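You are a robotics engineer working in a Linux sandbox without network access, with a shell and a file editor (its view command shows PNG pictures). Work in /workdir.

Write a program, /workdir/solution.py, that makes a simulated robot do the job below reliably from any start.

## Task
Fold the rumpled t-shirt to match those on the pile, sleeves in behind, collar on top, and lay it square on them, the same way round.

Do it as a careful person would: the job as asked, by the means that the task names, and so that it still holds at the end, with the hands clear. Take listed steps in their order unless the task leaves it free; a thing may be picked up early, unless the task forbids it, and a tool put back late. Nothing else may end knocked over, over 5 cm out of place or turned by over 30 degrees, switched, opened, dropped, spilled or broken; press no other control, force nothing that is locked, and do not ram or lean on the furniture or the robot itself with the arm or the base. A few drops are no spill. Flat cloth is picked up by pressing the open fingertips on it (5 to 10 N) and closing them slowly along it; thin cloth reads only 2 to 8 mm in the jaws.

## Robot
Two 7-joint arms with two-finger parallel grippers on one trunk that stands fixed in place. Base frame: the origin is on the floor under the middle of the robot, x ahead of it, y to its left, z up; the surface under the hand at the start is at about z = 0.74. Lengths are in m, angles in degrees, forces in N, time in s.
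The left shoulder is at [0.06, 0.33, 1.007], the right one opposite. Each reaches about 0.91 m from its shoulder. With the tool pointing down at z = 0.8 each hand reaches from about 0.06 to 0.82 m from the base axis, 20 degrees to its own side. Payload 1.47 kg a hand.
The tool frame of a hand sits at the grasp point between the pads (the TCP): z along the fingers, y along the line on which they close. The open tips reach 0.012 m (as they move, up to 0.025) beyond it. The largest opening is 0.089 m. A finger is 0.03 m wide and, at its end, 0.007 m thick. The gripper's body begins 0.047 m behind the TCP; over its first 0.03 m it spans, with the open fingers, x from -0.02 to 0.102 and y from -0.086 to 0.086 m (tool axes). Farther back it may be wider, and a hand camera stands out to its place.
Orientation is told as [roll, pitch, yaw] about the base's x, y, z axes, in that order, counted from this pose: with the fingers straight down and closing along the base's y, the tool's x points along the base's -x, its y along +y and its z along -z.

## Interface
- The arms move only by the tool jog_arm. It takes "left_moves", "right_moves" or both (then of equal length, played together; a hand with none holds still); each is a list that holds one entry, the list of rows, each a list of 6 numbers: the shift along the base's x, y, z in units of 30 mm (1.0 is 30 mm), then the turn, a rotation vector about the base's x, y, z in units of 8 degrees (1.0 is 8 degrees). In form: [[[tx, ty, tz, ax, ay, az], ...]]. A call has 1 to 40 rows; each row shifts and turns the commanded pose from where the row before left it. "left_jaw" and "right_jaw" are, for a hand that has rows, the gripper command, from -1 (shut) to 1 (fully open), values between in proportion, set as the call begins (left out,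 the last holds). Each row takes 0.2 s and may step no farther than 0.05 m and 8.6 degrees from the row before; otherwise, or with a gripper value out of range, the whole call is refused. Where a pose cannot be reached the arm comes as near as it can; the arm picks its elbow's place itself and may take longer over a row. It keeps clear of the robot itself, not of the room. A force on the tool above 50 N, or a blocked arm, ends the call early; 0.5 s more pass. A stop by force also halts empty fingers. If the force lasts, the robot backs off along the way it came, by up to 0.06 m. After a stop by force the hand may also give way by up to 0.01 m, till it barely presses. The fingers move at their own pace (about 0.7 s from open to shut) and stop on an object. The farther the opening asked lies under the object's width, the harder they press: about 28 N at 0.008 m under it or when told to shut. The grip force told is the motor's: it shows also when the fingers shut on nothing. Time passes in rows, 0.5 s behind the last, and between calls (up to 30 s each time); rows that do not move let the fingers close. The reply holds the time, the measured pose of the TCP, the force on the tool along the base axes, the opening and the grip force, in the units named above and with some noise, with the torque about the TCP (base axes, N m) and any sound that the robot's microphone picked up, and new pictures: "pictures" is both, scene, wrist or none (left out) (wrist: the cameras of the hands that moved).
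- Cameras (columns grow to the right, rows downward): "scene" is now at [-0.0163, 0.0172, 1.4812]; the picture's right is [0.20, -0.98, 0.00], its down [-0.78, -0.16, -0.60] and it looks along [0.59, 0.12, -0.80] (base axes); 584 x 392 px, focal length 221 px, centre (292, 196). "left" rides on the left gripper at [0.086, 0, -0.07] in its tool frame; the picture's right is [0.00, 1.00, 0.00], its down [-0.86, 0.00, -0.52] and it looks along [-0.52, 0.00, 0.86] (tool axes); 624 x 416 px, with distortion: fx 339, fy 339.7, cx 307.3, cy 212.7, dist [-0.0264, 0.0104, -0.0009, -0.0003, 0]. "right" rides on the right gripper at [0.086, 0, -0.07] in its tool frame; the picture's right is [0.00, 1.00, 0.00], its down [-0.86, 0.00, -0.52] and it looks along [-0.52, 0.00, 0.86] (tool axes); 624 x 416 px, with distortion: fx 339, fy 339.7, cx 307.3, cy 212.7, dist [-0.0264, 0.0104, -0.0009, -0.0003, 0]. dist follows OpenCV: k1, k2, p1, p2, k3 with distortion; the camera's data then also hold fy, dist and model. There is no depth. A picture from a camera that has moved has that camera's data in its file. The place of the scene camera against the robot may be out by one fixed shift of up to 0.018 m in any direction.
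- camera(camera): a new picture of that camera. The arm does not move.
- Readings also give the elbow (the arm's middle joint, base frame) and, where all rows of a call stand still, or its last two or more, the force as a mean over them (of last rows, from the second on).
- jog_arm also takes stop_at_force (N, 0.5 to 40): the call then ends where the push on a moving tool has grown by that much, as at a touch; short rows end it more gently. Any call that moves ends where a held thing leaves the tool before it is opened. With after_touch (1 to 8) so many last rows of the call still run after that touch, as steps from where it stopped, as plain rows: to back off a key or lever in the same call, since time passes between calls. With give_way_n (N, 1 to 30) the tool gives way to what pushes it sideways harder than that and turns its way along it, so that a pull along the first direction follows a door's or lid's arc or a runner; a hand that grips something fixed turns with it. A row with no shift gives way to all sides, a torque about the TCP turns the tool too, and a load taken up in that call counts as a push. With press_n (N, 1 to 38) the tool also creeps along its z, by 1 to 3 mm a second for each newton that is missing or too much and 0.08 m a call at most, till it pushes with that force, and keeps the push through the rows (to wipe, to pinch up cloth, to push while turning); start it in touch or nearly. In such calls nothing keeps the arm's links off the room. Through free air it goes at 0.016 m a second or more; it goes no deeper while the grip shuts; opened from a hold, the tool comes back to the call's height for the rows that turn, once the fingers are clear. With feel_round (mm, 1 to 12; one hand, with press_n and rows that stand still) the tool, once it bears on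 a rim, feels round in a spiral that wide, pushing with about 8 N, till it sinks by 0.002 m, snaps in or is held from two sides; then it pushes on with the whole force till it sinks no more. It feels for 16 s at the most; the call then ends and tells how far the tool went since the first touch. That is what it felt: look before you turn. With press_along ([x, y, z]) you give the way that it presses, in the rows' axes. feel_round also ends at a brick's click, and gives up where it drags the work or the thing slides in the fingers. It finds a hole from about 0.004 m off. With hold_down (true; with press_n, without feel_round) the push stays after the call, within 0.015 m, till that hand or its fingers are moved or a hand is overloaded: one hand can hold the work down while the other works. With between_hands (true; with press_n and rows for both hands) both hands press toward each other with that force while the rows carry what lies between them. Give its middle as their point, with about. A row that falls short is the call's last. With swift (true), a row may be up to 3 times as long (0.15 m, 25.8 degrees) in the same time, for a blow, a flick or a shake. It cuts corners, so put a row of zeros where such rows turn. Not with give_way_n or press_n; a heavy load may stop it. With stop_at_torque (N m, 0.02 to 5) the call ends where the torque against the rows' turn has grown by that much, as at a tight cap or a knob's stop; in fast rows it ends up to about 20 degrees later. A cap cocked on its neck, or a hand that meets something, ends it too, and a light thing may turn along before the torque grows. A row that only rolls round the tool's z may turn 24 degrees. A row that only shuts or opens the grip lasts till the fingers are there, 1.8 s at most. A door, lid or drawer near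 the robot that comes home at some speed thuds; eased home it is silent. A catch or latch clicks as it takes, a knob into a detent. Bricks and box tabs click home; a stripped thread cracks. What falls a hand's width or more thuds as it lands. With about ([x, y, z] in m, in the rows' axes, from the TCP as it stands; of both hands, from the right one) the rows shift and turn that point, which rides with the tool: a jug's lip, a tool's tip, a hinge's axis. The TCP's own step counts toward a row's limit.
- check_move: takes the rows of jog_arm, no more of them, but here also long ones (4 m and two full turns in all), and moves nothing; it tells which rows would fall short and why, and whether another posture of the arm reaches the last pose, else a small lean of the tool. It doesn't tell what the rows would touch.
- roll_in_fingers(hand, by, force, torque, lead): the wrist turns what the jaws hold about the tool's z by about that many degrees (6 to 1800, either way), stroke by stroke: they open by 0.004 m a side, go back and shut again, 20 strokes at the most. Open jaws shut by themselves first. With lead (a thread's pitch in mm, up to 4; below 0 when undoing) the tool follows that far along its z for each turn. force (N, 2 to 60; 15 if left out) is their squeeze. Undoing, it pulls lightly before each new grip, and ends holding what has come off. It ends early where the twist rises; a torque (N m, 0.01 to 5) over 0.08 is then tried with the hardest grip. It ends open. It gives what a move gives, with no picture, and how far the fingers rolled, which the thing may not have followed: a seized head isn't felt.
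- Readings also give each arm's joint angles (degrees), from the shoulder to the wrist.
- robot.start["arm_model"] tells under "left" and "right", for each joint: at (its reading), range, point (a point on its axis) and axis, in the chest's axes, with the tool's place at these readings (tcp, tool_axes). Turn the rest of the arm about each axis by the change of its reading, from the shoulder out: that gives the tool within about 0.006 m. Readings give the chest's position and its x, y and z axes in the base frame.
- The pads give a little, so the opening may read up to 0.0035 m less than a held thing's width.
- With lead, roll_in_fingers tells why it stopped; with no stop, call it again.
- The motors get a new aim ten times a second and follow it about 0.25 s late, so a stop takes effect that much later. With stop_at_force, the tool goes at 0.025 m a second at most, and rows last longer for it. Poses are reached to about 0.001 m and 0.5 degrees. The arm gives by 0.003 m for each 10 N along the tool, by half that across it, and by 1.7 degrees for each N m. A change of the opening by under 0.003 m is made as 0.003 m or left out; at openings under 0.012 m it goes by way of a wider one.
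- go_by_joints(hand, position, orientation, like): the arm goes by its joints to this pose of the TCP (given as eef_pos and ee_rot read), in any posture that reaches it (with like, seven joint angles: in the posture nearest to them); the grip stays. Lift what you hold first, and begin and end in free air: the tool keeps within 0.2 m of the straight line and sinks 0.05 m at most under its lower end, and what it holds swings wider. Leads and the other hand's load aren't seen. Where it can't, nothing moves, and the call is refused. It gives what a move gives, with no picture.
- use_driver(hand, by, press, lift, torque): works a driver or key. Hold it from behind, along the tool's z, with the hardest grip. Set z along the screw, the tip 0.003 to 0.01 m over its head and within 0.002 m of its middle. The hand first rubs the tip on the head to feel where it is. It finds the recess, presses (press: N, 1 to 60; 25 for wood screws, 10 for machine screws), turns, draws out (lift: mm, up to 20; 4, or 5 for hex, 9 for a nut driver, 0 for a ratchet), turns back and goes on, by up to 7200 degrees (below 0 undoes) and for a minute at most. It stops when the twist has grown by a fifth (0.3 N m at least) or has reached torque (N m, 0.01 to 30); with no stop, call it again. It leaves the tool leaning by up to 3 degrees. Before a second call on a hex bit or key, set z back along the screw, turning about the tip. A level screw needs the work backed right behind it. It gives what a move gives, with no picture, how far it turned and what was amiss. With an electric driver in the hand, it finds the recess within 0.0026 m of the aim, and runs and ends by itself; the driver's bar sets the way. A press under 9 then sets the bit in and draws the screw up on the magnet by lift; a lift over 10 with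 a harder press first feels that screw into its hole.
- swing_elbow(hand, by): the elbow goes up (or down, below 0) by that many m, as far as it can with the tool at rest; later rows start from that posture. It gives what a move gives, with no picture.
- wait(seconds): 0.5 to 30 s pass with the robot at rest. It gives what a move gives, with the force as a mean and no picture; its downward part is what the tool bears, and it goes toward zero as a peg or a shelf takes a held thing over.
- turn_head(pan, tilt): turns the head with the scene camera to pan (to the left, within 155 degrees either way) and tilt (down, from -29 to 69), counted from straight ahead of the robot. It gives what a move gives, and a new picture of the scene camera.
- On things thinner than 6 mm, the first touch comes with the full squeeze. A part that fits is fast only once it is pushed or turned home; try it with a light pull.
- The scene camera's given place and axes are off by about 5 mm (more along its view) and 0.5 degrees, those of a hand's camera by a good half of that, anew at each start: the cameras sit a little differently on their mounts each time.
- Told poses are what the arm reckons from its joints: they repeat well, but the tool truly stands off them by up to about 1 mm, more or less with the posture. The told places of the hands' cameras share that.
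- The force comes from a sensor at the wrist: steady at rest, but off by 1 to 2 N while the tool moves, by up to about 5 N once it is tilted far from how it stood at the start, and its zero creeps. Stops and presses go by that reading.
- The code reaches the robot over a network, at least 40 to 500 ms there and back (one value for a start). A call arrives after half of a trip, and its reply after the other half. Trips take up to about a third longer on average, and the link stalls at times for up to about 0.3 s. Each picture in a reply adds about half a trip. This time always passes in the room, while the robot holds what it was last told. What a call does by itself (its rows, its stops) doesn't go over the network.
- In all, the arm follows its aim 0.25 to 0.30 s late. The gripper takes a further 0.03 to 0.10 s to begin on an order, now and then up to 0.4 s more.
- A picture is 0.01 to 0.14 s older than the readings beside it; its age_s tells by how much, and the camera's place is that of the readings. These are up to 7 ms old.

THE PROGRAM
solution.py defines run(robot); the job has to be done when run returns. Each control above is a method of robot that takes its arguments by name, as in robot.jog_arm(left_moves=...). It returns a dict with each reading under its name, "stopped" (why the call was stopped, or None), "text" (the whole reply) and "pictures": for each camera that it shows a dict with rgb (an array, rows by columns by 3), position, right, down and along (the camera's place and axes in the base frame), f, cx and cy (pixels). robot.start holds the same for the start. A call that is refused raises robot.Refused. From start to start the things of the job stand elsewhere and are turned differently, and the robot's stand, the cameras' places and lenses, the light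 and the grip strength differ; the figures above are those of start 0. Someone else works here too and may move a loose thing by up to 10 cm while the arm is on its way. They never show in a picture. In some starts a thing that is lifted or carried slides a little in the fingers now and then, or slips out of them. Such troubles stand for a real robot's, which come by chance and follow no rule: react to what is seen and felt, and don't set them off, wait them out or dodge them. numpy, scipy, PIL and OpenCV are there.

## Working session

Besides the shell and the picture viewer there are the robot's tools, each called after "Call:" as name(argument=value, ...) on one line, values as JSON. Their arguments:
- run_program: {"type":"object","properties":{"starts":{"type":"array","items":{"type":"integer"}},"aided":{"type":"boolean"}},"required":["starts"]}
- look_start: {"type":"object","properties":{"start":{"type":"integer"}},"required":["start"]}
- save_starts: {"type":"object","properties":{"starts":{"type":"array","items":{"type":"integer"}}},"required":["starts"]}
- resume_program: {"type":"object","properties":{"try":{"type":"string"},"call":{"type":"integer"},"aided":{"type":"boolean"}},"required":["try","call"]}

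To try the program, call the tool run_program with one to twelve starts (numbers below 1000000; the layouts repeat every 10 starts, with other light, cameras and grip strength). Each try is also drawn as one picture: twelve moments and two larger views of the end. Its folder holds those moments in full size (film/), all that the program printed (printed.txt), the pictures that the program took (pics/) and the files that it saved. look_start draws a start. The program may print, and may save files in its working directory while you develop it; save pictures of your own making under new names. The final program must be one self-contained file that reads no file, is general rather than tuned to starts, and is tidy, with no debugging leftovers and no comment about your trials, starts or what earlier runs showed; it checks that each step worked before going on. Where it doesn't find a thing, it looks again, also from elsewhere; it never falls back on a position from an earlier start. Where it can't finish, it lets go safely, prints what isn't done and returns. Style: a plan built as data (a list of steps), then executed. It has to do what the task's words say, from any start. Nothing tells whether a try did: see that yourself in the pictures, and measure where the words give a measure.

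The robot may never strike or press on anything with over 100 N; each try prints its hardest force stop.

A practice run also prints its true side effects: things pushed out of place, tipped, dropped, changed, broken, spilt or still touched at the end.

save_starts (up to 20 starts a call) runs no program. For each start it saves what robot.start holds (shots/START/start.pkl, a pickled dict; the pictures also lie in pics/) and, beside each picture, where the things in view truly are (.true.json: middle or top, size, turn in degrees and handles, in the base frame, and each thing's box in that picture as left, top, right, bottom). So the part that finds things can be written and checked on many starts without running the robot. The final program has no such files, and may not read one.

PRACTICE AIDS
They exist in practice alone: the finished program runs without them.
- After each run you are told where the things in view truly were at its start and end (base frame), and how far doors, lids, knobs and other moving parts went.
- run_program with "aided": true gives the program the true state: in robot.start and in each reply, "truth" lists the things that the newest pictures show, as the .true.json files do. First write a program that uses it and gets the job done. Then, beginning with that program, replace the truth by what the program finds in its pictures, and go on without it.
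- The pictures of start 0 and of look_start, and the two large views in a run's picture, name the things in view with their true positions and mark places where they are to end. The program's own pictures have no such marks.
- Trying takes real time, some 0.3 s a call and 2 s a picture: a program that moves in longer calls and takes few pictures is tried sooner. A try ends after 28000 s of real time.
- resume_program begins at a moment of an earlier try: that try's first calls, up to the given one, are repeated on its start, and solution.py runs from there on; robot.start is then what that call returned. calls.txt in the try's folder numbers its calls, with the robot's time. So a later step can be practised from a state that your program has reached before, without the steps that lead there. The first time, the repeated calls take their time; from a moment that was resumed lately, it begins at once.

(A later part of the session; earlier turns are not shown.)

```bash
cd /workdir/dev; cat b2_see.py b3_fit.py b4_hands.py
```

```text
# ---------------------------------------------------------------- seeing

def to_cell(xy):
    xy = np.asarray(xy, float)
    return np.stack([(MAP_Y - xy[..., 1]) / RES, (MAP_X - xy[..., 0]) / RES], -1)


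def to_place(cell):
    cell = np.asarray(cell, float)
    return np.stack([MAP_X - cell[..., 1] * RES, MAP_Y - cell[..., 0] * RES], -1)


GRID = to_place(np.dstack(np.meshgrid(np.arange(MAP_SHAPE[1]), np.arange(MAP_SHAPE[0]))))


def project(camera, points):
    d = points - camera["position"]
    depth = np.maximum(d @ camera["along"], 1e-3)
    x, y = np.clip(d @ camera["right"] / depth, -3, 3), np.clip(d @ camera["down"] / depth, -3, 3)
    k1, k2, p1, p2, k3 = camera.get("dist", np.zeros(5))
    r = x * x + y * y
    grow = 1 + r * (k1 + r * (k2 + r * k3))
    x, y = x * grow + 2 * p1 * x * y + p2 * (r + 2 * x * x), y * grow + p1 * (r + 2 * y * y) + 2 * p2 * x * y
    return (camera["f"] * x + camera["cx"]).astype(np.float32), (camera.get("fy", camera["f"]) * y + camera["cy"]).astype(np.float32)


def disc(radius):
    n = 2 * int(round(radius / RES)) + 1
    return cv2.getStructuringElement(cv2.MORPH_ELLIPSE, (n, n))


def grown(mask, by):
    return (cv2.dilate if by > 0 else cv2.erode)(mask.astype(np.uint8), disc(abs(by))) > 0


def blobs(mask, least):
    """The connected parts of a mask that have at least that area, largest first."""
    labels, count = ndimage.label(mask)
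    sizes = np.bincount(labels.ravel())[1:] * RES ** 2
    return [labels == i + 1 for i in np.argsort(-sizes) if sizes[i] >= least]


def area(mask):
    return mask.sum() * RES ** 2


def outline(mask):
    contours = cv2.findContours(mask.astype(np.uint8), cv2.RETR_EXTERNAL, cv2.CHAIN_APPROX_NONE)[0]
    return to_place(max(contours, key=len)[:, 0])


class View:
    """One picture, mapped on the level plane at height z and sorted into wood, cloth and print."""

    def __init__(self, camera, z=TABLE + 0.005):
        self.camera = camera
        picture = cv2.GaussianBlur(camera["rgb"], (0, 0), 0.7).astype(np.float32) + 1
        r, g, b = np.moveaxis(picture, 2, 0)
        hue = (g - b) / np.maximum(r - b, 1)
        warm = (r > 1.1 * g) & (g > 1.25 * b) & (g > 35)
        wooden = warm & (hue > np.percentile(hue[warm], 85) - 0.1) if warm.sum() > 500 else np.ones_like(warm)
        picture *= np.array([165, 125, 75], np.float32) / np.median(picture[wooden], 0)
        u, v = project(camera, np.dstack([GRID, np.full(MAP_SHAPE, z)]))
        self.rgb = cv2.remap(picture, u, v, cv2.INTER_LINEAR)
        r, g, b = np.moveaxis(self.rgb, 2, 0)
        across, down = np.abs(u - camera["cx"]) / camera["f"], (v - camera["cy"]) / camera["f"]
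        behind_fingers = (down > 0.08) & (across < 0.1 + 0.35 * down)
        self.seen = (r > 0) & ~behind_fingers
        self.hue = (g - b) / np.maximum(r - b, 1)
        vivid = (r - b > 0.3 * r) & (r > 45)
        self.wood = vivid & (self.hue >= 0.45) & (self.hue < 0.72)
        orange = vivid & (self.hue < 0.45) & (self.hue > 0.2)
        orange = grown(grown(orange, -0.004), 0.006) & orange
        blue = (g - b < 0.22 * (r - b) + 2) & (r < 1.75 * g) & (r > 0.95 * g) & (g > 30) & (r > 1.1 * g)
        self.cloth = ndimage.binary_fill_holes(orange | (blue & grown(grown(orange, 0.016), -0.016))) & ~grown(grown(self.wood, -0.004), 0.004)
        inner, blueness = grown(self.cloth, -0.008), b / np.maximum(r, 1)
        self.print = inner & (blueness > np.median(blueness[inner]) + 0.1) & (self.hue < np.median(self.hue[inner]) - 0.03) if inner.any() else inner

    def creases(self, region):
        """The area of the shadows that ridges cast within a region of cloth."""
        inside = (region & grown(self.cloth, -0.014)).astype(np.float32)
        light = np.log(np.maximum(self.rgb[..., 0], 1)) * inside
        wide, narrow = (cv2.GaussianBlur(light, (0, 0), s) / np.maximum(cv2.GaussianBlur(inside, (0, 0), s), 1e-3) for s in (8, 1.5))
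        return area((wide - narrow) * inside > 0.06)


def agreed(views, layer, slack=0):
    """The cells that some view counts to that layer while no other view that sees them denies it."""
    layers = [getattr(view, layer) for view in views]
    return np.any(layers, 0) & np.all([grown(cells, slack) | ~view.seen for cells, view in zip(layers, views)], 0)


class Bench:
    """The table's front edge, the wall, the pile and the free room beside it."""

    def __init__(self, views):
        wood = np.any([grown(grown(v.wood | v.cloth, -0.008), 0.008) for v in views], 0)
        top = blobs(wood, 0.2)
        cloths = blobs(views[0].cloth, 0.012)
        if not top or not cloths:
            raise Trouble("the table with the shirts is not in view")
        top = top[0]
        pile = max(cloths, key=lambda m: area(m) / cv2.contourArea(cv2.convexHull(outline(m).astype(np.float32))) + 20 * area(m & views[0].print))
        self.pile_at = GRID[pile].mean(0)
        self.left = GRID[pile][:, 1].min()
        columns = top[:, (GRID[0, :, 1] < self.left) & (GRID[0, :, 1] > self.left - 0.6)]
        self.front = np.median([GRID[c, 0, 0].min() for c in columns.T if c.any()])
        rows = top[np.abs(GRID[:, 0, 0] - self.pile_at[0]) < 0.1]
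        self.wall = np.median([GRID[0, r, 1].max() for r in rows if r.any()])
        strip = (GRID[..., 0] > self.front + 0.04) & (GRID[..., 0] < self.front + 0.45) & (GRID[..., 1] < self.left - 0.05)
        clutter = strip & np.all([~grown(v.wood | grown(v.cloth, 0.01), 0.002) for v in views], 0)
        self.right = max([GRID[m][:, 1].max() for m in blobs(clutter, 2e-4)], default=self.left - 0.75)
        self.middle = (self.left + self.right) / 2


# The flat shirt's half outline (across, up from the hem) and the names of its corners
HALF = {"hem": (0.172, 0), "armpit": (0.172, 0.287), "cuff": (0.213, 0.275), "tip": (0.268, 0.372), "shoulder": (0.16, 0.432), "neck": (0.057, 0.484)}
SHAPE = np.array([(v, u) for u, v in HALF.values()] + [(0.473, 0)] + [(v, -u) for u, v in reversed(HALF.values())])


def spaced(polygon, step):
    closed = np.r_[polygon, polygon[:1]]
    along = np.r_[0, np.cumsum(np.linalg.norm(np.diff(closed, axis=0), axis=1))]
    at = np.arange(0, along[-1], step)
    return np.c_[np.interp(at, along, closed[:, 0]), np.interp(at, along, closed[:, 1])]


def turned(points, degrees):
    c, s = toward(degrees)
    return np.asarray(points) @ np.array([[c, s], [-s, c]])


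def drawn(polygon):
    return cv2.fillPoly(np.zeros(MAP_SHAPE, np.uint8), [np.round(to_cell(polygon) * 8).astype(np.int32)], 1, shift=3) > 0


class Fit:
    """The flat shirt's outline, laid and gently bent onto a mask. Its own x runs from hem to neck."""

    KNOTS = np.array([(v, u) for v in np.linspace(0, 0.48, 5) for u in np.linspace(-0.26, 0.26, 5)])

    def __init__(self, mask, angle, left=1, right=-1):
        self.shape = np.clip(SHAPE, [0, right], [1, left])
        model, edge = spaced(self.shape, 0.012), spaced(outline(mask), 0.012)
        self.angle, self.origin = angle, edge.mean(0) - turned(model.mean(0), angle)
        self.bend = np.zeros((len(self.KNOTS), 2))
        for stiffness in (1e3,) * 8 + (30, 30, 10, 10, 3, 3, 1, 1, 1, 1):
            gaps = np.linalg.norm(self.place(model)[:, None] - edge, axis=2)
            own, seen = np.r_[model, model[gaps.argmin(0)]], np.r_[edge[gaps.argmin(1)], edge]
            weights = np.where((own[:, 0] > 0.255) & (np.abs(own[:, 1]) > 0.135), 0.3, 1)
            here, there = (np.average(points, 0, weights) for points in (own, seen))
            a, b = (own - here) * weights[:, None], seen - there
            self.angle = heading([(a * b).sum(), (a[:, 0] * b[:, 1] - a[:, 1] * b[:, 0]).sum()])
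            self.origin = there - turned(here, self.angle)
            basis = self.basis(own)
            self.bend = np.linalg.solve(basis.T @ basis + stiffness * np.eye(len(self.KNOTS)), basis.T @ (seen - self.rigid(own)))
        gaps = np.linalg.norm(self.place(model)[:, None] - edge, axis=2)
        self.miss = math.sqrt(np.mean(np.r_[gaps.min(0), gaps.min(1)] ** 2))
        self.warp = math.sqrt(np.mean((self.place(model) - self.rigid(model)) ** 2) * 2)
        flat = drawn(self.rigid(self.shape))
        self.overlap = (flat & mask).sum() / (flat | mask).sum()
        self.edge = outline(mask)

    @classmethod
    def best(cls, mask):
        return min((cls(mask, angle) for angle in range(0, 360, 30)), key=lambda f: f.miss + 0.3 * f.warp)

    def basis(self, own):
        return np.exp(-np.sum((np.asarray(own)[..., None, :] - self.KNOTS) ** 2, -1) / (2 * 0.11 ** 2))

    def rigid(self, own):
        return self.origin + turned(own, self.angle)

    def own(self, xy):
        return turned(xy - self.origin, -self.angle)

    def place(self, own):
        return self.rigid(own) + self.basis(own) @ self.bend

    def corner(self, name, side):
        """Where the outline juts out at that corner of the shirt; side is +1 for the left as seen from the hem."""
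        u, v = HALF[name]
        at = self.place([v, side * u])
        out = unit(at - self.place([v + (0.05 if name == "hem" else -0.02), side * (u - 0.05)]))
        near = self.edge[np.linalg.norm(self.edge - at, axis=1) < 0.05]
        return near[np.argmax(near @ out)] if len(near) else at

    def neck(self):
        """Where the middle of the neck lies, by the line of collar and shoulders."""
        own, across = self.own(self.edge), np.arange(-0.076, 0.077, RES)
        line = np.interp(np.abs(across), [0, 0.03, 0.057, 0.16], [0.468, 0.47, 0.484, 0.432])

        def misfit(shift):
            gaps = np.array([own[np.abs(own[:, 1] - y) < RES, 0].max(initial=0) for y in across + shift]) - line
            return np.mean(np.abs(gaps - np.polyval(np.polyfit(across, gaps, 1), across))) + 0.02 * abs(shift)

        return self.rigid([0.473, min(np.arange(-0.03, 0.031, RES), key=misfit)])

    def tip(self, side):
        """The outermost point of a sleeve, in the shirt's own axes."""
        own = self.own(self.edge)
        return own[np.argmax(side * own[:, 1] + 0.3 * own[:, 0] - (own[:, 0] < 0.28))]


class Box:
    """The rectangle that a folded shirt fills. Its own x runs between its sides, about along the given heading."""

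    def __init__(self, mask, angle):
        self.edge = outline(mask)
        angles = angle + np.arange(-30, 30.1, 0.5)
        span = lambda a: np.percentile(turned(self.edge, -a), [8, 92], axis=0)
        angle = min(angles, key=lambda a: np.ptp(span(a), axis=0).prod())
        x, y = (turned(self.edge, -angle) - span(angle).mean(0)).T
        sides = [(np.abs(x) <= 0.3 * np.ptp(x)) & (side * y >= 0) for side in (1, -1)]
        left, right = (heading([1, np.polyfit(x[side], y[side], 1)[0]]) for side in sides)
        self.angle, self.flare = angle + (left + right) / 2, (left - right) / 2
        self.size, self.middle = np.ptp(span(self.angle), axis=0), turned(span(self.angle).mean(0), self.angle)
        self.jut = np.max(np.abs(self.own(self.edge)) - self.size / 2)

    def own(self, xy):
        return turned(xy - self.middle, -self.angle)

    def place(self, own):
        return self.middle + turned(own, self.angle)

    def region(self, margin):
        return drawn(self.place(np.array([[1, 1], [1, -1], [-1, -1], [-1, 1]]) * (self.size / 2 + margin)))
# ---------------------------------------------------------------- moving

def part(routes, first, last=None):
    return {h: r[first:last] for h, r in routes.items()}


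class Hands:
    """Both arms: planned routes, pinches and releases."""

    def __init__(self, robot):
        self.robot = robot
        self.now = robot.start
        self.arm = {h: Arm(h, robot.start) for h in HANDS}
        self.wall = 0.54
        self.yaw = {h: 180 for h in HANDS}

    def call(self, name, **arguments):
        try:
            reply = getattr(self.robot, name)(**arguments)
        except self.robot.Refused as refusal:
            raise Trouble(f"{name} was refused: {refusal}") from None
        self.now = {**self.now, **reply}
        return reply

    def pose(self, hand):
        turn = Rotation.from_euler("xyz", self.now[hand + "_ee_rot"], degrees=True)
        fingers = turn.apply([0, 0, -1.0])
        lean = unit(fingers[:2]) * math.degrees(math.acos(np.clip(-fingers[2], -1, 1)))
        yaw = (rotation(pose((0, 0), 0, 0, lean)).inv() * turn).as_rotvec(degrees=True)[2]
        place = self.now[hand + "_eef_pos"]
        return pose(place, place[2], self.yaw[hand] + wrapped(yaw - self.yaw[hand]), lean)

    def joints(self, hand):
        return np.radians(self.now[hand + "_joint angles"])

    def holds(self, hand, least=0.0002):
        return least < self.now[hand + "_opening"] < 0.02

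    def prepare(self, choices, either_way=True):
        """Picks the first of the routes that runs clear, and brings the hands to its head; returns it turned to suit."""
        least, best = math.inf, None
        for routes in choices:
            risk, postures = plan(self.arm, routes, self.wall, {h: self.joints(h) for h in HANDS}, either_way)
            log("risk", round(risk, 2), {h: (int(t), np.degrees(q).round().tolist()) for h, (t, q) in postures.items()})
            if risk < least:
                least, best = risk, (routes, postures)
            if risk < 1.5:
                break
        routes, postures = best
        if least > 2.5 * len(routes):
            raise Trouble("the arms have no clear way for that")
        routes = {h: [p + TURN * postures[h][0] for p in r] for h, r in routes.items()}
        for h, (_, q) in postures.items():
            self.go_by_joints(h, routes[h][0], q)
        return routes

    def go_by_joints(self, hand, p, like):
        for _ in range(2):
            if np.abs(self.joints(hand) - like).max() > 0.25 or np.linalg.norm(self.pose(hand)[:3] - p[:3]) > 0.01:
                self.call("go_by_joints", hand=hand, position=p[:3].tolist(), like=np.degrees(like).tolist(),
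                          orientation=rotation(p).as_euler("xyz", degrees=True).tolist())
        self.yaw[hand] = p[3]

    def move(self, routes, jaws=None, speed=0.24, rest=0, pictures="none", **options):
        """Plays each hand's list of poses together, going on where a call falls short; speed is in m/s."""
        for _ in range(4):
            steps = subdivide({h: [self.pose(h), *r] for h, r in routes.items()}, speed * 0.2, 8.3 * np.clip(speed / 0.25, 1, 3))
            played = part(steps, 0, 41 - rest)
            rows = {h: np.c_[np.diff(s[:, :3], axis=0) / 0.03, (rotation(s[1:]) * rotation(s[:-1]).inv()).as_rotvec(degrees=True) / 8]
                    for h, s in played.items()}
            reply = self.call("jog_arm", **{h + "_moves": [r.tolist() + [[0.0] * 6] * rest] for h, r in rows.items()},
                              **{h + "_jaw": jaw(w) for h, w in (jaws or {}).items()}, swift=speed > 0.25, pictures=pictures, **options)
            gaps = np.max([np.linalg.norm(s[:, :3] - self.pose(h)[:3], axis=1) for h, s in played.items()], 0)
            done = len(gaps) - 1 if gaps[-1] < 0.012 else gaps.argmin()
            self.yaw.update({h: s[done, 3] for h, s in played.items()})
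            routes, speed = part(steps, done + 1), min(speed, 0.24)
            if reply["stopped"] or not all(len(r) for r in routes.values()):
                break
        return reply

    def reach(self, routes, jaws=None, **options):
        """A move that has to arrive."""
        reply = self.move(routes, jaws, **options)
        if reply["stopped"] or any(np.linalg.norm(self.pose(h)[:3] - r[-1][:3]) > 0.025 for h, r in routes.items()):
            raise Trouble(f"a move ended early ({reply['stopped'] or 'out of reach'})")
        return reply

    def carry(self, routes, **options):
        """A move through which the hands have to keep their hold."""
        reply = self.reach(routes, **options)
        if not all(self.holds(h) for h in routes):
            raise Trouble("the cloth is not in the fingers")
        return reply

    def stay(self, hands, rows, jaws=None, **options):
        return self.call("jog_arm", **{h + "_moves": [[[0.0] * 6] * rows] for h in hands},
                         **{h + "_jaw": jaw(w) for h, w in (jaws or {}).items()}, **options)

    def press(self, hands, force=6, jaws=None, **options):
        return self.stay(hands, 3, jaws, press_n=force, press_along=DOWNWARD, **options)

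    def pinch(self, hands):
        """Presses the open fingertips on the cloth and closes them along it; returns the hands that caught too little."""
        for _ in range(3):
            self.press(hands)
            if all(self.now[h + "_wrist_force"][2] > 2.5 for h in hands):
                break
        self.press(hands, jaws={h: 0 for h in hands})
        return [h for h in hands if not self.holds(h, 0.0014)]
```

```bash
cd /workdir/dev; sed -n 1,260p b5_job.py
```

```text
# ---------------------------------------------------------------- the job

NARROW, WIDE = 0.03, 0.045   # openings for a pinch at a flat edge and on thick cloth
PILE_TOP = TABLE + 0.041


class Job:
    def __init__(self, robot):
        self.hands = Hands(robot)
        self.arm = self.hands.arm
        self.near, self.middle = 0.33, 0.03
        self.slack = 1.0
        self.laid_by = None
        self.ends = cycle((0, 180))
        self.on_pile = self.pile_moved = False

    # ---- looking

    def views(self, back):
        for h in HANDS:
            p = pose((self.near + 0.01 - back, self.middle + SIDE[h] * (0.17 + back)), 1.3 + back, 180, (42, 0))
            swings = np.array([0, -0.05, 0.05, -0.1, 0.1])
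            q = self.arm[h].postures(np.tile(p, (len(swings), 1)), swings)
            self.hands.go_by_joints(h, p, q[np.argmin(self.arm[h].risk(q, self.hands.wall - 0.03) + np.abs(swings))])
        pictures = self.hands.stay(HANDS, 1, {h: 0 for h in HANDS}, pictures="wrist")["pictures"]
        return [View(pictures[h]) for h in HANDS]

    def search(self, find):
        """Runs a finder on new pictures and, if it finds nothing, on pictures from elsewhere."""
        try:
            return find(self.views(0))
        except Trouble:
            return find(self.views(0.06))

    def survey(self):
        self.bench = b = self.search(Bench)
        self.hands.wall, self.near, self.middle = b.wall, max(b.front + 0.02, 0.33), b.middle
        self.centre = float(np.clip(0, b.right + 0.3, b.left - 0.3))
        self.pile_at = b.pile_at
        log("bench", np.round([b.front, b.wall, b.left, b.right], 3))
        self.look_at_pile()
        self.home, self.width = self.pile, self.pile.size[1] + 0.005
        if self.pile.own(GRID[self.print].mean(0))[0] > 0:
            raise Trouble("the pile does not lie with its collars away from the robot")
        self.look()

    def look(self):
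        self.search(self.find_shirt)
        if area(self.pile.region(-0.02) & self.seen[0].wood) > 0.002:
            self.look_at_pile()
            self.search(self.find_shirt)

    def look_at_pile(self):
        """Looks from close by where the pile stands aside, else with both cameras."""
        if self.pile_at[1] > self.middle + 0.3:
            p = pose((max(self.pile_at[0] - 0.1, 0.36), self.pile_at[1] - 0.06), 1.12, 180, (30, 6))
            with suppress(Trouble):
                route = self.hands.prepare([{"left": [p, p + UP * 0.01]}])
                reply = self.hands.reach(part(route, 0, 1), {"left": JAW_SPAN}, rest=2, pictures="wrist")
                return self.find_pile([View(reply["pictures"]["left"])])
        self.search(self.find_pile)

    def look_at_both(self):
        self.look_at_pile()
        if not self.on_pile:
            self.look()

    def find_shirt(self, views):
        a, b = views
        found = blobs((a.cloth | b.cloth) & ~a.wood & ~b.wood & ~self.pile.region(0.02), 0.01)
        if not found:
            raise Trouble("the shirt is not in view")
        self.note(views, found[0])

    def find_pile(self, views):
        views = [View(v.camera, PILE_TOP + (0.014 if self.on_pile else -0.011)) for v in views]
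        found = blobs(agreed(views, "cloth") & (self.on_pile | (GRID[..., 0] < self.pile_at[0] + 0.15)), 0.02)
        if not found:
            raise Trouble("the pile is not in view")
        self.note(views, min(found, key=lambda m: np.linalg.norm(GRID[m].mean(0) - self.pile_at)))
        self.pile = Box(self.mask, 0)
        self.pile_at = self.pile.middle
        boxlog("pile", self, self.pile)

    def note(self, views, mask):
        self.seen, self.mask = views, mask
        self.print = mask & agreed(views, "print", 0.004)
        self.face_up = area(self.print) > 3.5e-4
        log("area", round(area(self.mask), 4), "print", round(area(self.print), 4))

    def creases(self, region):
        return np.mean([view.creases(region & grown(self.mask, -0.014)) for view in self.seen])

    def inward(self, xy):
        near = self.mask & (np.linalg.norm(GRID - xy, axis=2) < 0.05)
        return unit(GRID[near if near.any() else self.mask].mean(0) - xy)

    def bulk(self, xy):
        return area(self.mask & (np.linalg.norm(GRID - xy, axis=2) < 0.08))

    def edge_grip(self, xy, out, inset):
        """The point that far inside the outline, on the line through xy along the heading `out`."""
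        line = xy + np.outer(np.arange(-0.05, 0.05, 0.001), toward(out))
        cells = np.clip(np.round(to_cell(line)).astype(int), 0, np.array(MAP_SHAPE[::-1]) - 1)
        inside = line[self.mask[cells[:, 1], cells[:, 0]]]
        return (inside[-1] if len(inside) else xy) - toward(out) * inset

    # ---- handling

    def aloft(self, hand, p):
        """A pose above p in free air, on the hand's own side."""
        side = SIDE[hand]
        y = min(side * max(side * p[1], side * self.middle + 0.16), self.hands.wall - 0.2)
        return self.arm[hand].leaning((np.clip(p[0], 0.44, 0.66), y), TABLE + 0.27, p[3])

    def approach(self, choices, width, either_way=True):
        """Picks one of the routes and brings the fingers over its head; returns it."""
        whole = lambda h, r: [self.aloft(h, r[0]), r[0] + UP * 0.06, *r, r[-1] + UP * 0.06, self.aloft(h, r[-1])]
        routes = self.hands.prepare(({h: whole(h, r) for h, r in routes.items()} for routes in choices), either_way)
        self.hands.reach(part(routes, 0, 2), {h: width for h in routes}, speed=0.45)
        return part(routes, 2, -2)

    def take(self, choices, width):
        """Pinches the cloth at the head of one of the routes; returns the rest of it."""
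        routes = self.approach(choices, width)
        self.hands.reach({h: [r[0] + UP * 0.008] for h, r in routes.items()})
        self.laid_by = None
        missed = self.hands.pinch(list(routes))
        if missed:
            log("MISSED", missed)
            deeper = {h: routes[h][0] + np.r_[self.inward(routes[h][0][:2]) * 0.008, 0.008, 0, 0, 0] for h in missed}
            self.hands.stay(missed, 2, {h: 0.02 for h in missed})
            self.hands.reach({h: [routes[h][0] + UP * 0.03] for h in missed})
            self.hands.reach({h: [p + UP * 0.03, p + UP * 0.03, p] for h, p in deeper.items()}, {h: width + 0.012 for h in missed})
            if self.hands.pinch(missed):
                raise Trouble("a pinch caught no cloth")
        return part(routes, 1)

    def let_go(self, ways, width=0.035):
        """Opens the fingers and leaves, at first along the ways."""
        def route(hand):
            p = self.hands.pose(hand)
            return [p, p] + [self.arm[hand].eased(p + pose(ways[hand], z, 0)) for z in (0.005, 0.06)]

        self.hands.move({h: route(h) for h in ways}, {h: max(width, self.hands.now[h + "_opening"]) for h in ways})
        self.hands.move({h: [self.aloft(h, self.hands.pose(h))] for h in ways}, speed=0.45)

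    def free_hands(self):
        """After a mishap: puts down on the table what the hands hold, and lifts them clear."""
        high = [h for h in HANDS if self.hands.holds(h) and self.hands.pose(h)[2] > TABLE + 0.2]
        low = [h for h in HANDS if self.hands.pose(h)[2] < TABLE + 0.2]
        if len(high) == 1:
            hand, other = high[0], HANDS[high[0] == "left"]
            p = self.hands.pose(other)
            self.hands.move({other: [self.arm[other].leaning((0.42, self.middle + SIDE[other] * 0.28), 1.2, p[3])]}, {other: WIDE})
            self.hands.move(self.lay_routes({hand: self.hands.pose(hand)[3]}, 0.08, self.middle, 0.46))
        elif high:
            span = min(np.linalg.norm(self.hands.pose("left")[:3] - self.hands.pose("right")[:3]), 0.3)
            self.hands.move(self.lay_routes({h: self.hands.pose(h)[3] for h in HANDS}, span, self.middle, 0.42))
        if high or low:
            self.let_go({h: (0, 0) for h in high or low})

    # ---- spreading

    def lay_routes(self, yaws, span, y, length, away=False):
        """From the hanging shirt to the end of laying it down, toward the robot or away from it."""
        at = lambda x, z: {h: self.arm[h].leaning((x, y + SIDE[h] * span / 2), z, yaw) for h, yaw in yaws.items()}
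        far, high = self.near + length + 0.06, TABLE + length + 0.04
        if away:
            edge, end = max(self.bench.front + 0.005, 0.3), np.clip(self.bench.front + 0.45, 0.77, 0.828)
            stops = [at(0.5, high), at(edge - 0.06, TABLE + 0.52), at(edge + 0.01, TABLE + 0.41), at(end - 0.08, TABLE + 0.09), at(end, TABLE + 0.045)]
        else:
            while not all(self.arm[h].reaches(p) for h, p in at(far, high).items()):
                far -= 0.01
            stops = [at(0.5, high), at(far, high), at(far - 0.07, high - 0.09), at(self.near + 0.1, TABLE + 0.09), at(self.near + 0.02, TABLE + 0.045)]
        return {h: [s[h] for s in stops] for h in yaws}

    def spread(self, choices, y, length, width, away=False):
        """Holds the shirt up by two points, draws them taut and lays it down. A choice gives each hand's place and closing heading."""
        def routes_for(grips):
            line = grips["left"][0] - grips["right"][0]
            poses = {h: self.arm[h].pinch_pose(xy, closing, width) for h, (xy, closing) in grips.items()}
            lay = self.lay_routes({h: p[3] + wrapped(90 - heading(line)) for h, p in poses.items()}, np.linalg.norm(line), y, length, away)
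            return {h: [p, self.arm[h].leaning(p[:2], TABLE + 0.14, p[3]), *lay[h]] for h, p in poses.items()}

        routes = self.take(map(routes_for, choices), width)
        self.hands.carry(part(routes, 0, 2), speed=0.4)
        self.hands.move({h: [self.arm[h].leaning((r[1][0], y + SIDE[h] * 0.33), r[1][2], r[1][3])] for h, r in routes.items()}, stop_at_force=3)
        if not all(self.hands.holds(h) for h in HANDS):
            raise Trouble("the cloth slipped out of the fingers")
        span = np.linalg.norm(self.hands.pose("left")[:3] - self.hands.pose("right")[:3]) - 0.012
        log("span", span)
        self.hands.carry(self.lay_routes({h: r[1][3] for h, r in routes.items()}, span, y, length, away))
        self.let_go({h: (0.035 if away else -0.02, 0) for h in HANDS}, 0.03 if away else 0.06)

    def open_out(self):
        """Spreads the shirt by its two farthest ends or, after that, by one of them and the corner that hung lowest."""
        edge = outline(self.mask & (GRID[..., 0] > self.bench.front + 0.005))[::2]
        low = edge[edge[:, 0] < self.near + 0.09]
        if self.laid_by is None or not len(low):
            gaps = np.linalg.norm(edge[:, None] - edge, axis=2)
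            ends, keep = edge[list(np.unravel_index(gaps.argmax(), gaps.shape))], HANDS
        else:
            old = {h: low[np.argmax(SIDE[h] * low[:, 1] - 0.5 * low[:, 0])] for h in self.laid_by}
            kept = min(old, key=lambda h: self.bulk(old[h]))
            ends = [edge[np.argmax(edge @ [1, 0.2 * SIDE[kept]])], old[kept]]
            keep = [HANDS[int(ends[0][1] < ends[1][1])]]
        left, right = sorted((p + self.inward(p) * 0.022 for p in ends), key=lambda p: -p[1])
        y = self.middle - 0.05 * sum(SIDE[h] for h in keep)
        self.spread([{"left": (a, heading(a - b) + turn), "right": (b, heading(a - b) + turn)} for a, b in ((left, right), (right, left)) for turn in (90, 0)], y, 0.42, WIDE)
        self.laid_by = keep

    def is_spread(self):
        self.fit = fit = Fit.best(self.mask)
        hem = np.linalg.norm(fit.corner("hem", 1) - fit.corner("hem", -1))
        fitlog(fit)
        log("hem", round(hem, 3))
        return fit.overlap > 0.69 and hem > 0.255

    def lay_out(self):
        """Holds the shirt up by its hem and lays it face down, with the collar toward the robot."""
        side = 1 if self.face_up else -1
        a, b = (self.fit.corner("hem", s) for s in (side, -side))
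        across = heading(a - b)
        down = across + 90 * side
        by_hem = {h: (self.edge_grip(xy - toward(across) * SIDE[h] * 0.011, down, 0.008), down) for h, xy in zip(HANDS, (a, b))}
        by_sides = {h: (self.edge_grip(xy - toward(down) * 0.014, out, 0.008), across) for h, xy, out in zip(HANDS, (a, b), (across, across + 180))}
        self.spread([by_hem, by_sides], self.centre, 0.46, NARROW, away=True)

    def is_flat(self):
        if not self.is_spread() or self.face_up:
            return False
        fit, slack = self.fit, self.slack
        body = drawn(fit.rigid(np.array([[0, -0.172], [0, 0.172], [0.42, 0.172], [0.42, -0.172]])))
        bare, creases = area(body & ~self.mask) / area(body), self.creases(grown(body, -0.026))
        log("flat bare %.3f creases %.0f" % (bare, creases * 1e4), "tips", fit.tip(1).round(3), fit.tip(-1).round(3))
        return (abs(wrapped(fit.angle - 180)) < 8 * slack and fit.overlap > 0.86 and bare < 0.035 * slack and creases < 0.0042 * slack
                and abs(fit.rigid([0.24, 0])[1] - self.centre) < 0.06 and fit.rigid([0.48, 0])[0] > self.bench.front - 0.03)

    # ---- folding

    def fold_over(self, choices, width, rise, least=0.01):
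        """Carries the cloth over in an arc. A choice gives each hand's place, closing heading, least lean and goal."""
        def route(hand, xy, closing, lean, goal):
            arm, height = self.arm[hand], max(rise * np.linalg.norm(goal - xy) / 2 - 0.015, least)
            grip = arm.pinch_pose(xy, closing, width, lean)
            arc = (0.08, 0.4), (0.28, 0.85), (0.5, 1), (0.72, 0.85), (0.92, 0.4), (1, 0)
            return [grip] + [arm.leaning(xy + (goal - xy) * f, TABLE + 0.04 + up * height, grip[3], lean) for f, up in arc]

        routes = self.take(({h: route(h, *grip) for h, grip in grips.items()} for grips in choices), width)
        self.hands.carry(routes, speed=0.16)
        self.let_go({h: unit(r[-1][:2] - r[0][:2]) * 0.015 for h, r in routes.items()}, 0.04)

    def fold_side(self, side):
        """Folds one side, with its sleeve, onto the back."""
        fit, (own, other) = self.fit, HANDS[::-side]
        out, tip = fit.angle + 90 * side, fit.tip(side)
        if side < 0:
            self.neck = fit.neck()
```

```bash
cd /workdir/dev; sed -n 260,500p b5_job.py
```

```text
            self.neck = fit.neck()
        up, across = fit.own(self.neck)
        log("neck", self.neck.round(3), round(across, 3))
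        skew = np.clip(across / up, -0.06, 0.06)

        def mirrored(xy):
            x, y = fit.own(xy)
            return fit.rigid([x, 2 * skew * x + side * (self.width + 0.016) - y])

        def grips(up, slant, lean):
            hem = self.edge_grip(fit.corner("hem", side) + toward(fit.angle) * up, out, 0.008)
            cuff = self.edge_grip(fit.rigid(tip - [0.004, 0]), fit.angle + slant * side, 0.012)
            return {other: (cuff, fit.angle + slant * side, lean, mirrored(cuff)), own: (hem, out, 0, mirrored(hem))}

        choices = (grips(up, *cuff) for up in (0.022, 0.05, 0.08) for cuff in ((50, 25), (50, 35), (35, 35)))
        self.fold_over(choices, NARROW, 0.75, 0.01 if abs(tip[1]) > 0.235 else 0.05)

    def side_folded(self, side):
        half = self.width / 2
        fit = Fit(self.mask, self.fit.angle, half if side > 0 else 1, -half)
        up, across = (fit.own(fit.edge) * [1, side]).T
        jut, dent = across.max() - half, half - np.percentile(across[(np.abs(up - 0.225) <= 0.175) & (across >= 0)], 5)
        fitlog(fit)
        log("side jut %.3f dent %.3f" % (jut, dent))
        if fit.overlap < 0.85 or jut > 0.018 * self.slack or dent > 0.024 * self.slack or self.face_up:
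            return False
        self.fit = fit
        return True

    def fold_collar(self):
        """Folds the collar end over onto the hem, so that the chest comes on top."""
        box = Box(self.mask, wrapped(self.fit.angle - 180))
        own = box.own(box.edge)
        neck, hem = np.percentile(own[:, 0], [0.5, 94])
        sides = lambda a, b: np.percentile(own[(own[:, 0] > a) & (own[:, 0] < b), 1], [20, 80])
        top, bottom, deep = sides(neck + 0.04, neck + 0.09), sides(hem - 0.1, hem - 0.03), 0.036
        aside = np.clip(box.own(self.neck)[1] - top.mean(), -0.015, 0.015)
        log("collar", top, bottom, neck, hem, aside)

        def grip(side, slant):
            y = side * (np.ptp(top) / 2 - 0.012)
            return box.place([neck + deep, top.mean() + y]), box.angle - side * slant, 0, box.place([hem - 0.005 - deep, bottom.mean() - aside + y + side * 0.004])

        self.fold_over(({h: grip(SIDE[h], slant) for h in HANDS} for slant in (25, 0, 45)), 0.036, 0.45)

    def is_neat(self, box, over):
        """Whether what was last seen is as square as the pile, at most that much larger, and shows the chest."""
        excess = box.size - self.home.size
        return (self.face_up and np.all((excess > -0.018 * self.slack) & (excess < np.array(over) * self.slack)) and box.jut < 0.018 * self.slack
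                and abs(box.own(GRID[self.print].mean(0))[1]) < 0.02 * self.slack)

    def is_packet(self):
        self.packet = Box(self.mask, wrapped(self.fit.angle - 180))
        boxlog("packet", self, self.packet)
        return self.is_neat(self.packet, (0.022, 0.026))

    # ---- stacking

    def slide_pile(self, way, angle):
        """Pushes the pile sideways along the way, with the open fingers against its side, and leaves it at that angle."""
        pile, shift = self.pile, way[-1] - self.pile.middle
        side = 1 if shift[1] > -0.02 else -1
        ahead = 0.004 - 0.11 * np.clip(shift[0] / max(abs(shift[1]), 0.01), -0.4, 0.4)

        def pusher(middle, turn, gap=0.0):
            xy = middle + turned([ahead, -side * (self.home.size[1] / 2 + 0.017 + gap)], turn)
            return pose(xy, TABLE + 0.015 + 0.00025 * lean, 90 + turn - side * self.home.flare, (0, lean))

        lean, first = (0, (angle, 0.03)) if side > 0 else (8, (pile.angle, 0.012))
        route = [pusher(pile.middle, *first)] + [pusher(xy + [0.15 * shift[0], 0], angle) for xy in way]
        log("slide", np.round(route, 3)[:, :4].tolist())
        routes = self.approach([{"left": route}], JAW_SPAN, either_way=False)
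        self.hands.reach(part(routes, 0, 1), stop_at_force=8)
        self.pile_moved = True
        try:
            self.hands.reach(part(routes, 1), speed=0.14)
        finally:
            self.pile_at = way[-1] + self.hands.pose("left")[:2] - route[-1][:2]
        self.let_go({"left": (0, -side * 0.012)})

    def station(self):
        """Where the pile has to stand to take the folded shirt: just before its fold."""
        xy = self.packet.place([-self.packet.size[0] / 2 - 0.16, 0])
        return np.array([min(xy[0], self.home.middle[0]), xy[1]])

    def fetch_pile(self):
        goal = self.station()
        self.look_at_pile()
        if not self.pile_moved:
            self.home = self.pile
        self.slide_pile([xy for xy in (goal + [0, 0.24], goal) if xy[1] < self.pile_at[1] - 0.1 or xy is goal], self.packet.angle)

    def pile_is_fetched(self):
        off = self.pile.middle - self.station()
        log("station off", off.round(3))
        return not self.on_pile and np.all(np.abs(off) < [0.05, 0.03]) and abs(self.pile.angle - self.packet.angle) < 10 and self.is_packet()

    def stack(self):
        """Draws the folded shirt onto the pile by both corners of its fold."""
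        packet, pile = self.packet, self.pile

        def route(hand, closing):
            arm, out = self.arm[hand], toward(packet.angle + 139 * SIDE[hand])
            rays = packet.edge - packet.middle
            xy = packet.edge[np.argmax(rays @ out - 3 * np.abs(rays @ turned(out, 90)))] - out * 0.02
            grip = arm.pinch_pose(xy, packet.angle + closing * SIDE[hand], WIDE) + UP * 0.006
            (end, y), yaw = packet.own(xy), grip[3] + pile.angle - packet.angle
            over = (0.12, 0.05), (0, 0.055), (-0.06, 0.04), (end, 0.022)
            return [grip, arm.holding(xy, TABLE + 0.06, grip[3])] + [arm.holding(pile.place([x, y]), PILE_TOP + z, yaw) for x, z in over]

        routes = self.take(({h: route(h, closing) for h in HANDS} for closing in (139, 160, 180)), WIDE)
        self.on_pile = True
        self.hands.carry(routes, speed=0.16)
        self.let_go({h: (0, 0) for h in HANDS})

    def is_stacked(self):
        return self.on_pile and self.is_neat(self.pile, (0.02, 0.028))

    def return_pile(self):
        """Pushes the pile to its place or, where it stands too nearly abreast of that, first draws it out again."""
        x, y = self.home.middle - self.pile.middle
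        self.slide_pile([self.home.middle if abs(x) < 0.4 * y + 0.015 else self.pile.middle - [0, 0.25]], self.home.angle)

    def pile_is_home(self):
        return np.linalg.norm(self.pile.middle - self.home.middle) < 0.035 and abs(self.pile.angle - self.home.angle) < 15

    def take_off(self):
        """Lifts the shirt off the pile and lets it down on the table."""
        out = next(self.ends)
        xy = self.edge_grip(self.pile.middle + toward(out) * self.pile.size[0] / 2, out, 0.018)
        spot = (0.58 if self.pile_is_home() else self.pile_at[0] + 0.28, self.centre)

        def routes_for(closing):
            arm = self.arm["left"]
            grip = arm.pinch_pose(xy, closing, WIDE, z=PILE_TOP + 0.008)
            return {"left": [grip] + [arm.leaning(at, TABLE + z, grip[3]) for at, z in ((xy, 0.56), (spot, 0.56), (spot, 0.08))]}

        self.hands.carry(self.take(map(routes_for, (0, 30, -30)), WIDE))
        self.let_go({"left": (0, 0)})
        self.on_pile = False

    def attempt(self, step):
        log("STEP", step.name)
        try:
            step.act(self)
        except Trouble as trouble:
            log("TROUBLE", trouble)
            with suppress(Trouble):
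                self.free_hands()
        step.see(self)


def fitlog(f):
    log("fit", f.origin.round(3), round(f.angle, 1), "miss %.4f warp %.4f overlap %.3f" % (f.miss, f.warp, f.overlap))


def boxlog(name, job, b):
    mark = b.own(GRID[job.print].mean(0)).round(3) if job.print.any() else None
    log(name, b.middle.round(3), b.size.round(3), "angle %.1f flare %.1f jut %.3f" % (b.angle, b.flare, b.jut), "print %.4f" % area(job.print), mark,
        "creases %.0f" % (job.creases(~grown(job.print, 0.012)) * 1e4))


# A step is tried while the shirt is ready for it and until it is done; `see` is the look that follows each try.
Step = namedtuple("Step", "name ready act see done tries")
always = lambda job: True
left_folded, right_folded = (partial(Job.side_folded, side=s) for s in (-1, 1))
SPREAD = Step("spread the shirt out", always, Job.open_out, Job.look, Job.is_spread, 6)
RETURN = Step("slide the pile back", always, Job.return_pile, Job.look_at_pile, Job.pile_is_home, 3)
PLAN = [
    SPREAD,
    Step("lay it face down", Job.is_spread, Job.lay_out, Job.look, Job.is_flat, 2),
    Step("fold the left side in", Job.is_flat, partial(Job.fold_side, side=-1), Job.look, left_folded, 2),
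    Step("fold the right side in", left_folded, partial(Job.fold_side, side=1), Job.look, right_folded, 2),
    Step("fold the collar end over", right_folded, Job.fold_collar, Job.look, Job.is_packet, 2),
    Step("slide the pile up to it", Job.is_packet, Job.fetch_pile, Job.look_at_both, Job.pile_is_fetched, 3),
    Step("draw it onto the pile", Job.pile_is_fetched, Job.stack, Job.look_at_both, Job.is_stacked, 2),
    RETURN,
    Step("leave it neat on the pile", always, None, None, Job.is_stacked, 0),
]
AFRESH = [
    Step("take the shirt off the pile", always, Job.take_off, Job.look_at_pile, lambda job: not job.on_pile, 3),
    RETURN,
]


def work(job, steps):
    """Does the steps in turn. Returns the first that could not be done and whether it had all its tries, or None."""
    for step in steps:
        tries = 0
        while not step.done(job):
            if tries == step.tries or not step.ready(job):
                return step, tries == step.tries
            job.attempt(step)
            tries += 1
            if step.name == V.get("fail"):
                V["fail"] = log("TROUBLE forced")
                return step, False
            if _N[0] > V["calls"]:
                raise Trouble("enough")


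def execute(job):
    """Goes through the plan, starting afresh where a step goes wrong. Returns the name of the step left undone, if any."""
    for passes_left in reversed(range(V["passes"])):
        failed = work(job, PLAN)
        if not failed:
            return None
        step, stuck = failed
        log("AFRESH", step.name)
        if not passes_left or work(job, AFRESH):
            break
        job.slack += 0.05
        job.look()
        if stuck:
            job.attempt(SPREAD)
    work(job, [RETURN])
    return step.name


V = dict(passes=6, calls=420)


def run(robot):
    try:
        V["fail"] = ("draw it onto the pile", "slide the pile back", "fold the collar end over")[round(robot.start["left_eef_pos"][0] * 1e4) % 3]
        log("variant", V)
        job = Job(robot)
        job.survey()
        log("END", execute(job))
    except Exception:
        import traceback
        log("ERR", traceback.format_exc())
```

Call:
run_program(starts=[40,41,42,43,44,45,46,47,48,49], aided=true)

```text
start 40: the program ran to its end; ended at 948 s after 384 calls; force stops 0; side effects: none; picture: runs/037_start40/film.png
truly, at the start (base frame, m): rumpled orange t-shirt middle [0.573, 0.05, 0.766], its own corners (two of the hem, then the upper outer ends) [[0.518, 0.027, 0.746], [0.544, 0.074, 0.742], [0.583, 0.017, 0.741], [0.569, 0.196, 0.747]], the middle of its top edge [0.612, 0.089, 0.742], 20% lying open; red plug middle [0.598, -0.35, 0.746], turned -90.0 degrees; folded orange t-shirt middle [0.554, 0.507, 0.771], turned -89.0 degrees; folded orange t-shirt middle [0.563, 0.512, 0.75], turned -91.0 degrees
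truly, at the end (base frame, m): rumpled orange t-shirt middle [0.539, 0.512, 0.793], its own corners (two of the hem, then the upper outer ends) [[0.66, 0.564, 0.792], [0.666, 0.467, 0.792], [0.526, 0.531, 0.787], [0.525, 0.588, 0.792]], the middle of its top edge [0.641, 0.531, 0.787], 28% lying open; folded orange t-shirt middle [0.555, 0.507, 0.771], turned -87.0 degrees; folded orange t-shirt middle [0.566, 0.505, 0.75], turned -88.0 degrees

start 41: the program ran to its end; ended at 277 s after 127 calls; force stops 1, the hardest at 50 N; side effects: none; picture: runs/037_start41/film.png
truly, at the start (base frame, m): rumpled orange t-shirt middle [0.662, 0.251, 0.766], its own corners (two of the hem, then the upper outer ends) [[0.611, 0.22, 0.746], [0.63, 0.27, 0.742], [0.677, 0.22, 0.741], [0.637, 0.395, 0.747]], the middle of its top edge [0.695, 0.295, 0.742], 20% lying open
truly, at the end (base frame, m): rumpled orange t-shirt middle [0.771, 0.081, 0.754], its own corners (two of the hem, then the upper outer ends) [[0.867, 0.12, 0.754], [0.873, 0.034, 0.75], [0.801, 0.111, 0.766], [0.726, 0.158, 0.752]], the middle of its top edge [0.844, 0.076, 0.762], 25% lying open

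start 42: the program ran to its end; ended at 765 s after 321 calls; force stops 0; side effects: none; picture: runs/037_start42/film.png
truly, at the start (base frame, m): rumpled orange t-shirt middle [0.518, 0.03, 0.766], its own corners (two of the hem, then the upper outer ends) [[0.46, 0.019, 0.746], [0.494, 0.059, 0.742], [0.521, -0.004, 0.741], [0.545, 0.174, 0.747]], the middle of its top edge [0.565, 0.06, 0.742], 20% lying open; folded orange t-shirt middle [0.454, 0.507, 0.771], turned -89.0 degrees; folded orange t-shirt middle [0.463, 0.512, 0.75], turned -91.0 degrees
truly, at the end (base frame, m): rumpled orange t-shirt middle [0.444, 0.508, 0.793], its own corners (two of the hem, then the upper outer ends) [[0.564, 0.556, 0.798], [0.569, 0.447, 0.793], [0.437, 0.433, 0.799], [0.458, 0.6, 0.791]], the middle of its top edge [0.553, 0.494, 0.789], 28% lying open; folded orange t-shirt middle [0.456, 0.509, 0.771], turned -90.0 degrees; folded orange t-shirt middle [0.467, 0.508, 0.75], turned -89.0 degrees

start 43: the program ran to its end; ended at 635 s after 233 calls; force stops 0; side effects: none; picture: runs/037_start43/film.png
truly, at the start (base frame, m): rumpled orange t-shirt middle [0.525, 0.011, 0.766], its own corners (two of the hem, then the upper outer ends) [[0.471, -0.014, 0.746], [0.495, 0.034, 0.742], [0.536, -0.022, 0.741], [0.517, 0.157, 0.747]], the middle of its top edge [0.563, 0.051, 0.742], 21% lying open; folded orange t-shirt middle [0.454, 0.407, 0.771], turned -89.0 degrees; folded orange t-shirt middle [0.463, 0.412, 0.75], turned -91.0 degrees; red plug middle [0.498, -0.45, 0.746], turned -90.0 degrees
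truly, at the end (base frame, m): rumpled orange t-shirt middle [0.444, 0.416, 0.792], its own corners (two of the hem, then the upper outer ends) [[0.559, 0.482, 0.792], [0.565, 0.366, 0.789], [0.479, 0.418, 0.787], [0.458, 0.422, 0.786]], the middle of its top edge [0.552, 0.415, 0.789], 30% lying open; folded orange t-shirt middle [0.453, 0.409, 0.771], turned -88.0 degrees; folded orange t-shirt middle [0.464, 0.406, 0.75], turned -89.0 degrees

start 44: the program ran to its end; ended at 679 s after 279 calls; force stops 0; side effects: none; picture: runs/037_start44/film.png
truly, at the start (base frame, m): rumpled orange t-shirt middle [0.633, 0.122, 0.766], its own corners (two of the hem, then the upper outer ends) [[0.581, 0.092, 0.746], [0.601, 0.142, 0.742], [0.647, 0.09, 0.741], [0.613, 0.267, 0.747]], the middle of its top edge [0.667, 0.165, 0.742], 20% lying open; red plug middle [0.598, -0.35, 0.746], turned -90.0 degrees
truly, at the end (base frame, m): rumpled orange t-shirt middle [0.484, 0.003, 0.746], its own corners (two of the hem, then the upper outer ends) [[0.725, -0.159, 0.743], [0.698, 0.168, 0.75], [0.399, 0.204, 0.745], [0.396, -0.264, 0.752]], the middle of its top edge [0.447, 0.012, 0.746], 72% lying open

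start 45: the program ran to its end; ended at 1130 s after 425 calls; force stops 0; side effects: none; picture: runs/037_start45/film.png
truly, at the start (base frame, m): rumpled orange t-shirt middle [0.476, -0.044, 0.766], its own corners (two of the hem, then the upper outer ends) [[0.417, -0.043, 0.746], [0.459, -0.011, 0.742], [0.472, -0.079, 0.741], [0.534, 0.09, 0.747]], the middle of its top edge [0.528, -0.025, 0.742], 20% lying open; folded orange t-shirt middle [0.504, 0.357, 0.771], turned -89.0 degrees; folded orange t-shirt middle [0.513, 0.362, 0.75], turned -91.0 degrees; red plug middle [0.548, -0.5, 0.746], turned -90.0 degrees
truly, at the end (base frame, m): rumpled orange t-shirt middle [0.538, -0.052, 0.746], its own corners (two of the hem, then the upper outer ends) [[0.754, 0.105, 0.744], [0.795, -0.189, 0.742], [0.424, -0.279, 0.751], [0.378, 0.12, 0.761]], the middle of its top edge [0.309, -0.073, 0.744], 86% lying open

start 46: the program ran to its end; ended at 952 s after 368 calls; force stops 0; side effects: none; picture: runs/037_start46/film.png
truly, at the start (base frame, m): rumpled orange t-shirt middle [0.623, 0.22, 0.766], its own corners (two of the hem, then the upper outer ends) [[0.583, 0.176, 0.746], [0.588, 0.23, 0.742], [0.646, 0.193, 0.741], [0.563, 0.353, 0.747]], the middle of its top edge [0.644, 0.271, 0.742], 20% lying open; folded orange t-shirt middle [0.554, 0.607, 0.771], turned -89.0 degrees; red plug middle [0.598, -0.25, 0.746], turned -90.0 degrees; folded orange t-shirt middle [0.563, 0.612, 0.75], turned -91.0 degrees
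truly, at the end (base frame, m): rumpled orange t-shirt middle [0.617, 0.115, 0.745], its own corners (two of the hem, then the upper outer ends) [[0.745, 0.223, 0.755], [0.824, -0.095, 0.757], [0.458, -0.068, 0.741], [0.523, 0.28, 0.741]], the middle of its top edge [0.403, 0.164, 0.742], 82% lying open

start 47: the program ran to its end; ended at 1124 s after 431 calls; force stops 0; side effects: none; picture: runs/037_start47/film.png
truly, at the start (base frame, m): rumpled orange t-shirt middle [0.564, 0.233, 0.766], its own corners (two of the hem, then the upper outer ends) [[0.506, 0.22, 0.746], [0.54, 0.261, 0.742], [0.568, 0.198, 0.741], [0.59, 0.376, 0.747]], the middle of its top edge [0.61, 0.263, 0.742], 20% lying open; red plug middle [0.548, -0.25, 0.746], turned -90.0 degrees
truly, at the end (base frame, m): rumpled orange t-shirt middle [0.479, 0.025, 0.755], its own corners (two of the hem, then the upper outer ends) [[0.583, 0.174, 0.752], [0.39, 0.194, 0.742], [0.467, 0.051, 0.747], [0.676, -0.061, 0.741]], the middle of its top edge [0.476, -0.014, 0.747], 46% lying open

start 48: the program ran to its end; ended at 922 s after 349 calls; force stops 0; side effects: none; picture: runs/037_start48/film.png
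truly, at the start (base frame, m): rumpled orange t-shirt middle [0.574, 0.21, 0.766], its own corners (two of the hem, then the upper outer ends) [[0.532, 0.168, 0.746], [0.539, 0.222, 0.742], [0.596, 0.183, 0.741], [0.519, 0.345, 0.747]], the middle of its top edge [0.597, 0.26, 0.742], 21% lying open; folded orange t-shirt middle [0.505, 0.607, 0.771], turned -89.0 degrees; red plug middle [0.548, -0.25, 0.746], turned -90.0 degrees; folded orange t-shirt middle [0.513, 0.612, 0.75], turned -91.0 degrees
truly, at the end (base frame, m): rumpled orange t-shirt middle [0.49, 0.611, 0.794], its own corners (two of the hem, then the upper outer ends) [[0.607, 0.66, 0.794], [0.609, 0.564, 0.795], [0.495, 0.573, 0.787], [0.462, 0.666, 0.79]], the middle of its top edge [0.592, 0.6, 0.787], 28% lying open; folded orange t-shirt middle [0.496, 0.611, 0.771], turned -89.0 degrees; folded orange t-shirt middle [0.514, 0.609, 0.75], turned -89.0 degrees

start 49: the program ran to its end; ended at 1170 s after 427 calls; force stops 0; side effects: none; picture: runs/037_start49/film.png
truly, at the start (base frame, m): rumpled orange t-shirt middle [0.473, -0.092, 0.766], its own corners (two of the hem, then the upper outer ends) [[0.42, -0.121, 0.746], [0.442, -0.071, 0.742], [0.486, -0.125, 0.741], [0.457, 0.053, 0.747]], the middle of its top edge [0.508, -0.051, 0.742], 20% lying open; folded orange t-shirt middle [0.404, 0.357, 0.771], turned -89.0 degrees; red plug middle [0.448, -0.5, 0.746], turned -90.0 degrees; folded orange t-shirt middle [0.413, 0.362, 0.75], turned -91.0 degrees
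truly, at the end (base frame, m): rumpled orange t-shirt middle [0.56, -0.074, 0.749], its own corners (two of the hem, then the upper outer ends) [[0.311, -0.153, 0.762], [0.336, 0.069, 0.748], [0.725, 0.038, 0.754], [0.674, -0.225, 0.761]], the middle of its top edge [0.756, -0.119, 0.744], 68% lying open
```

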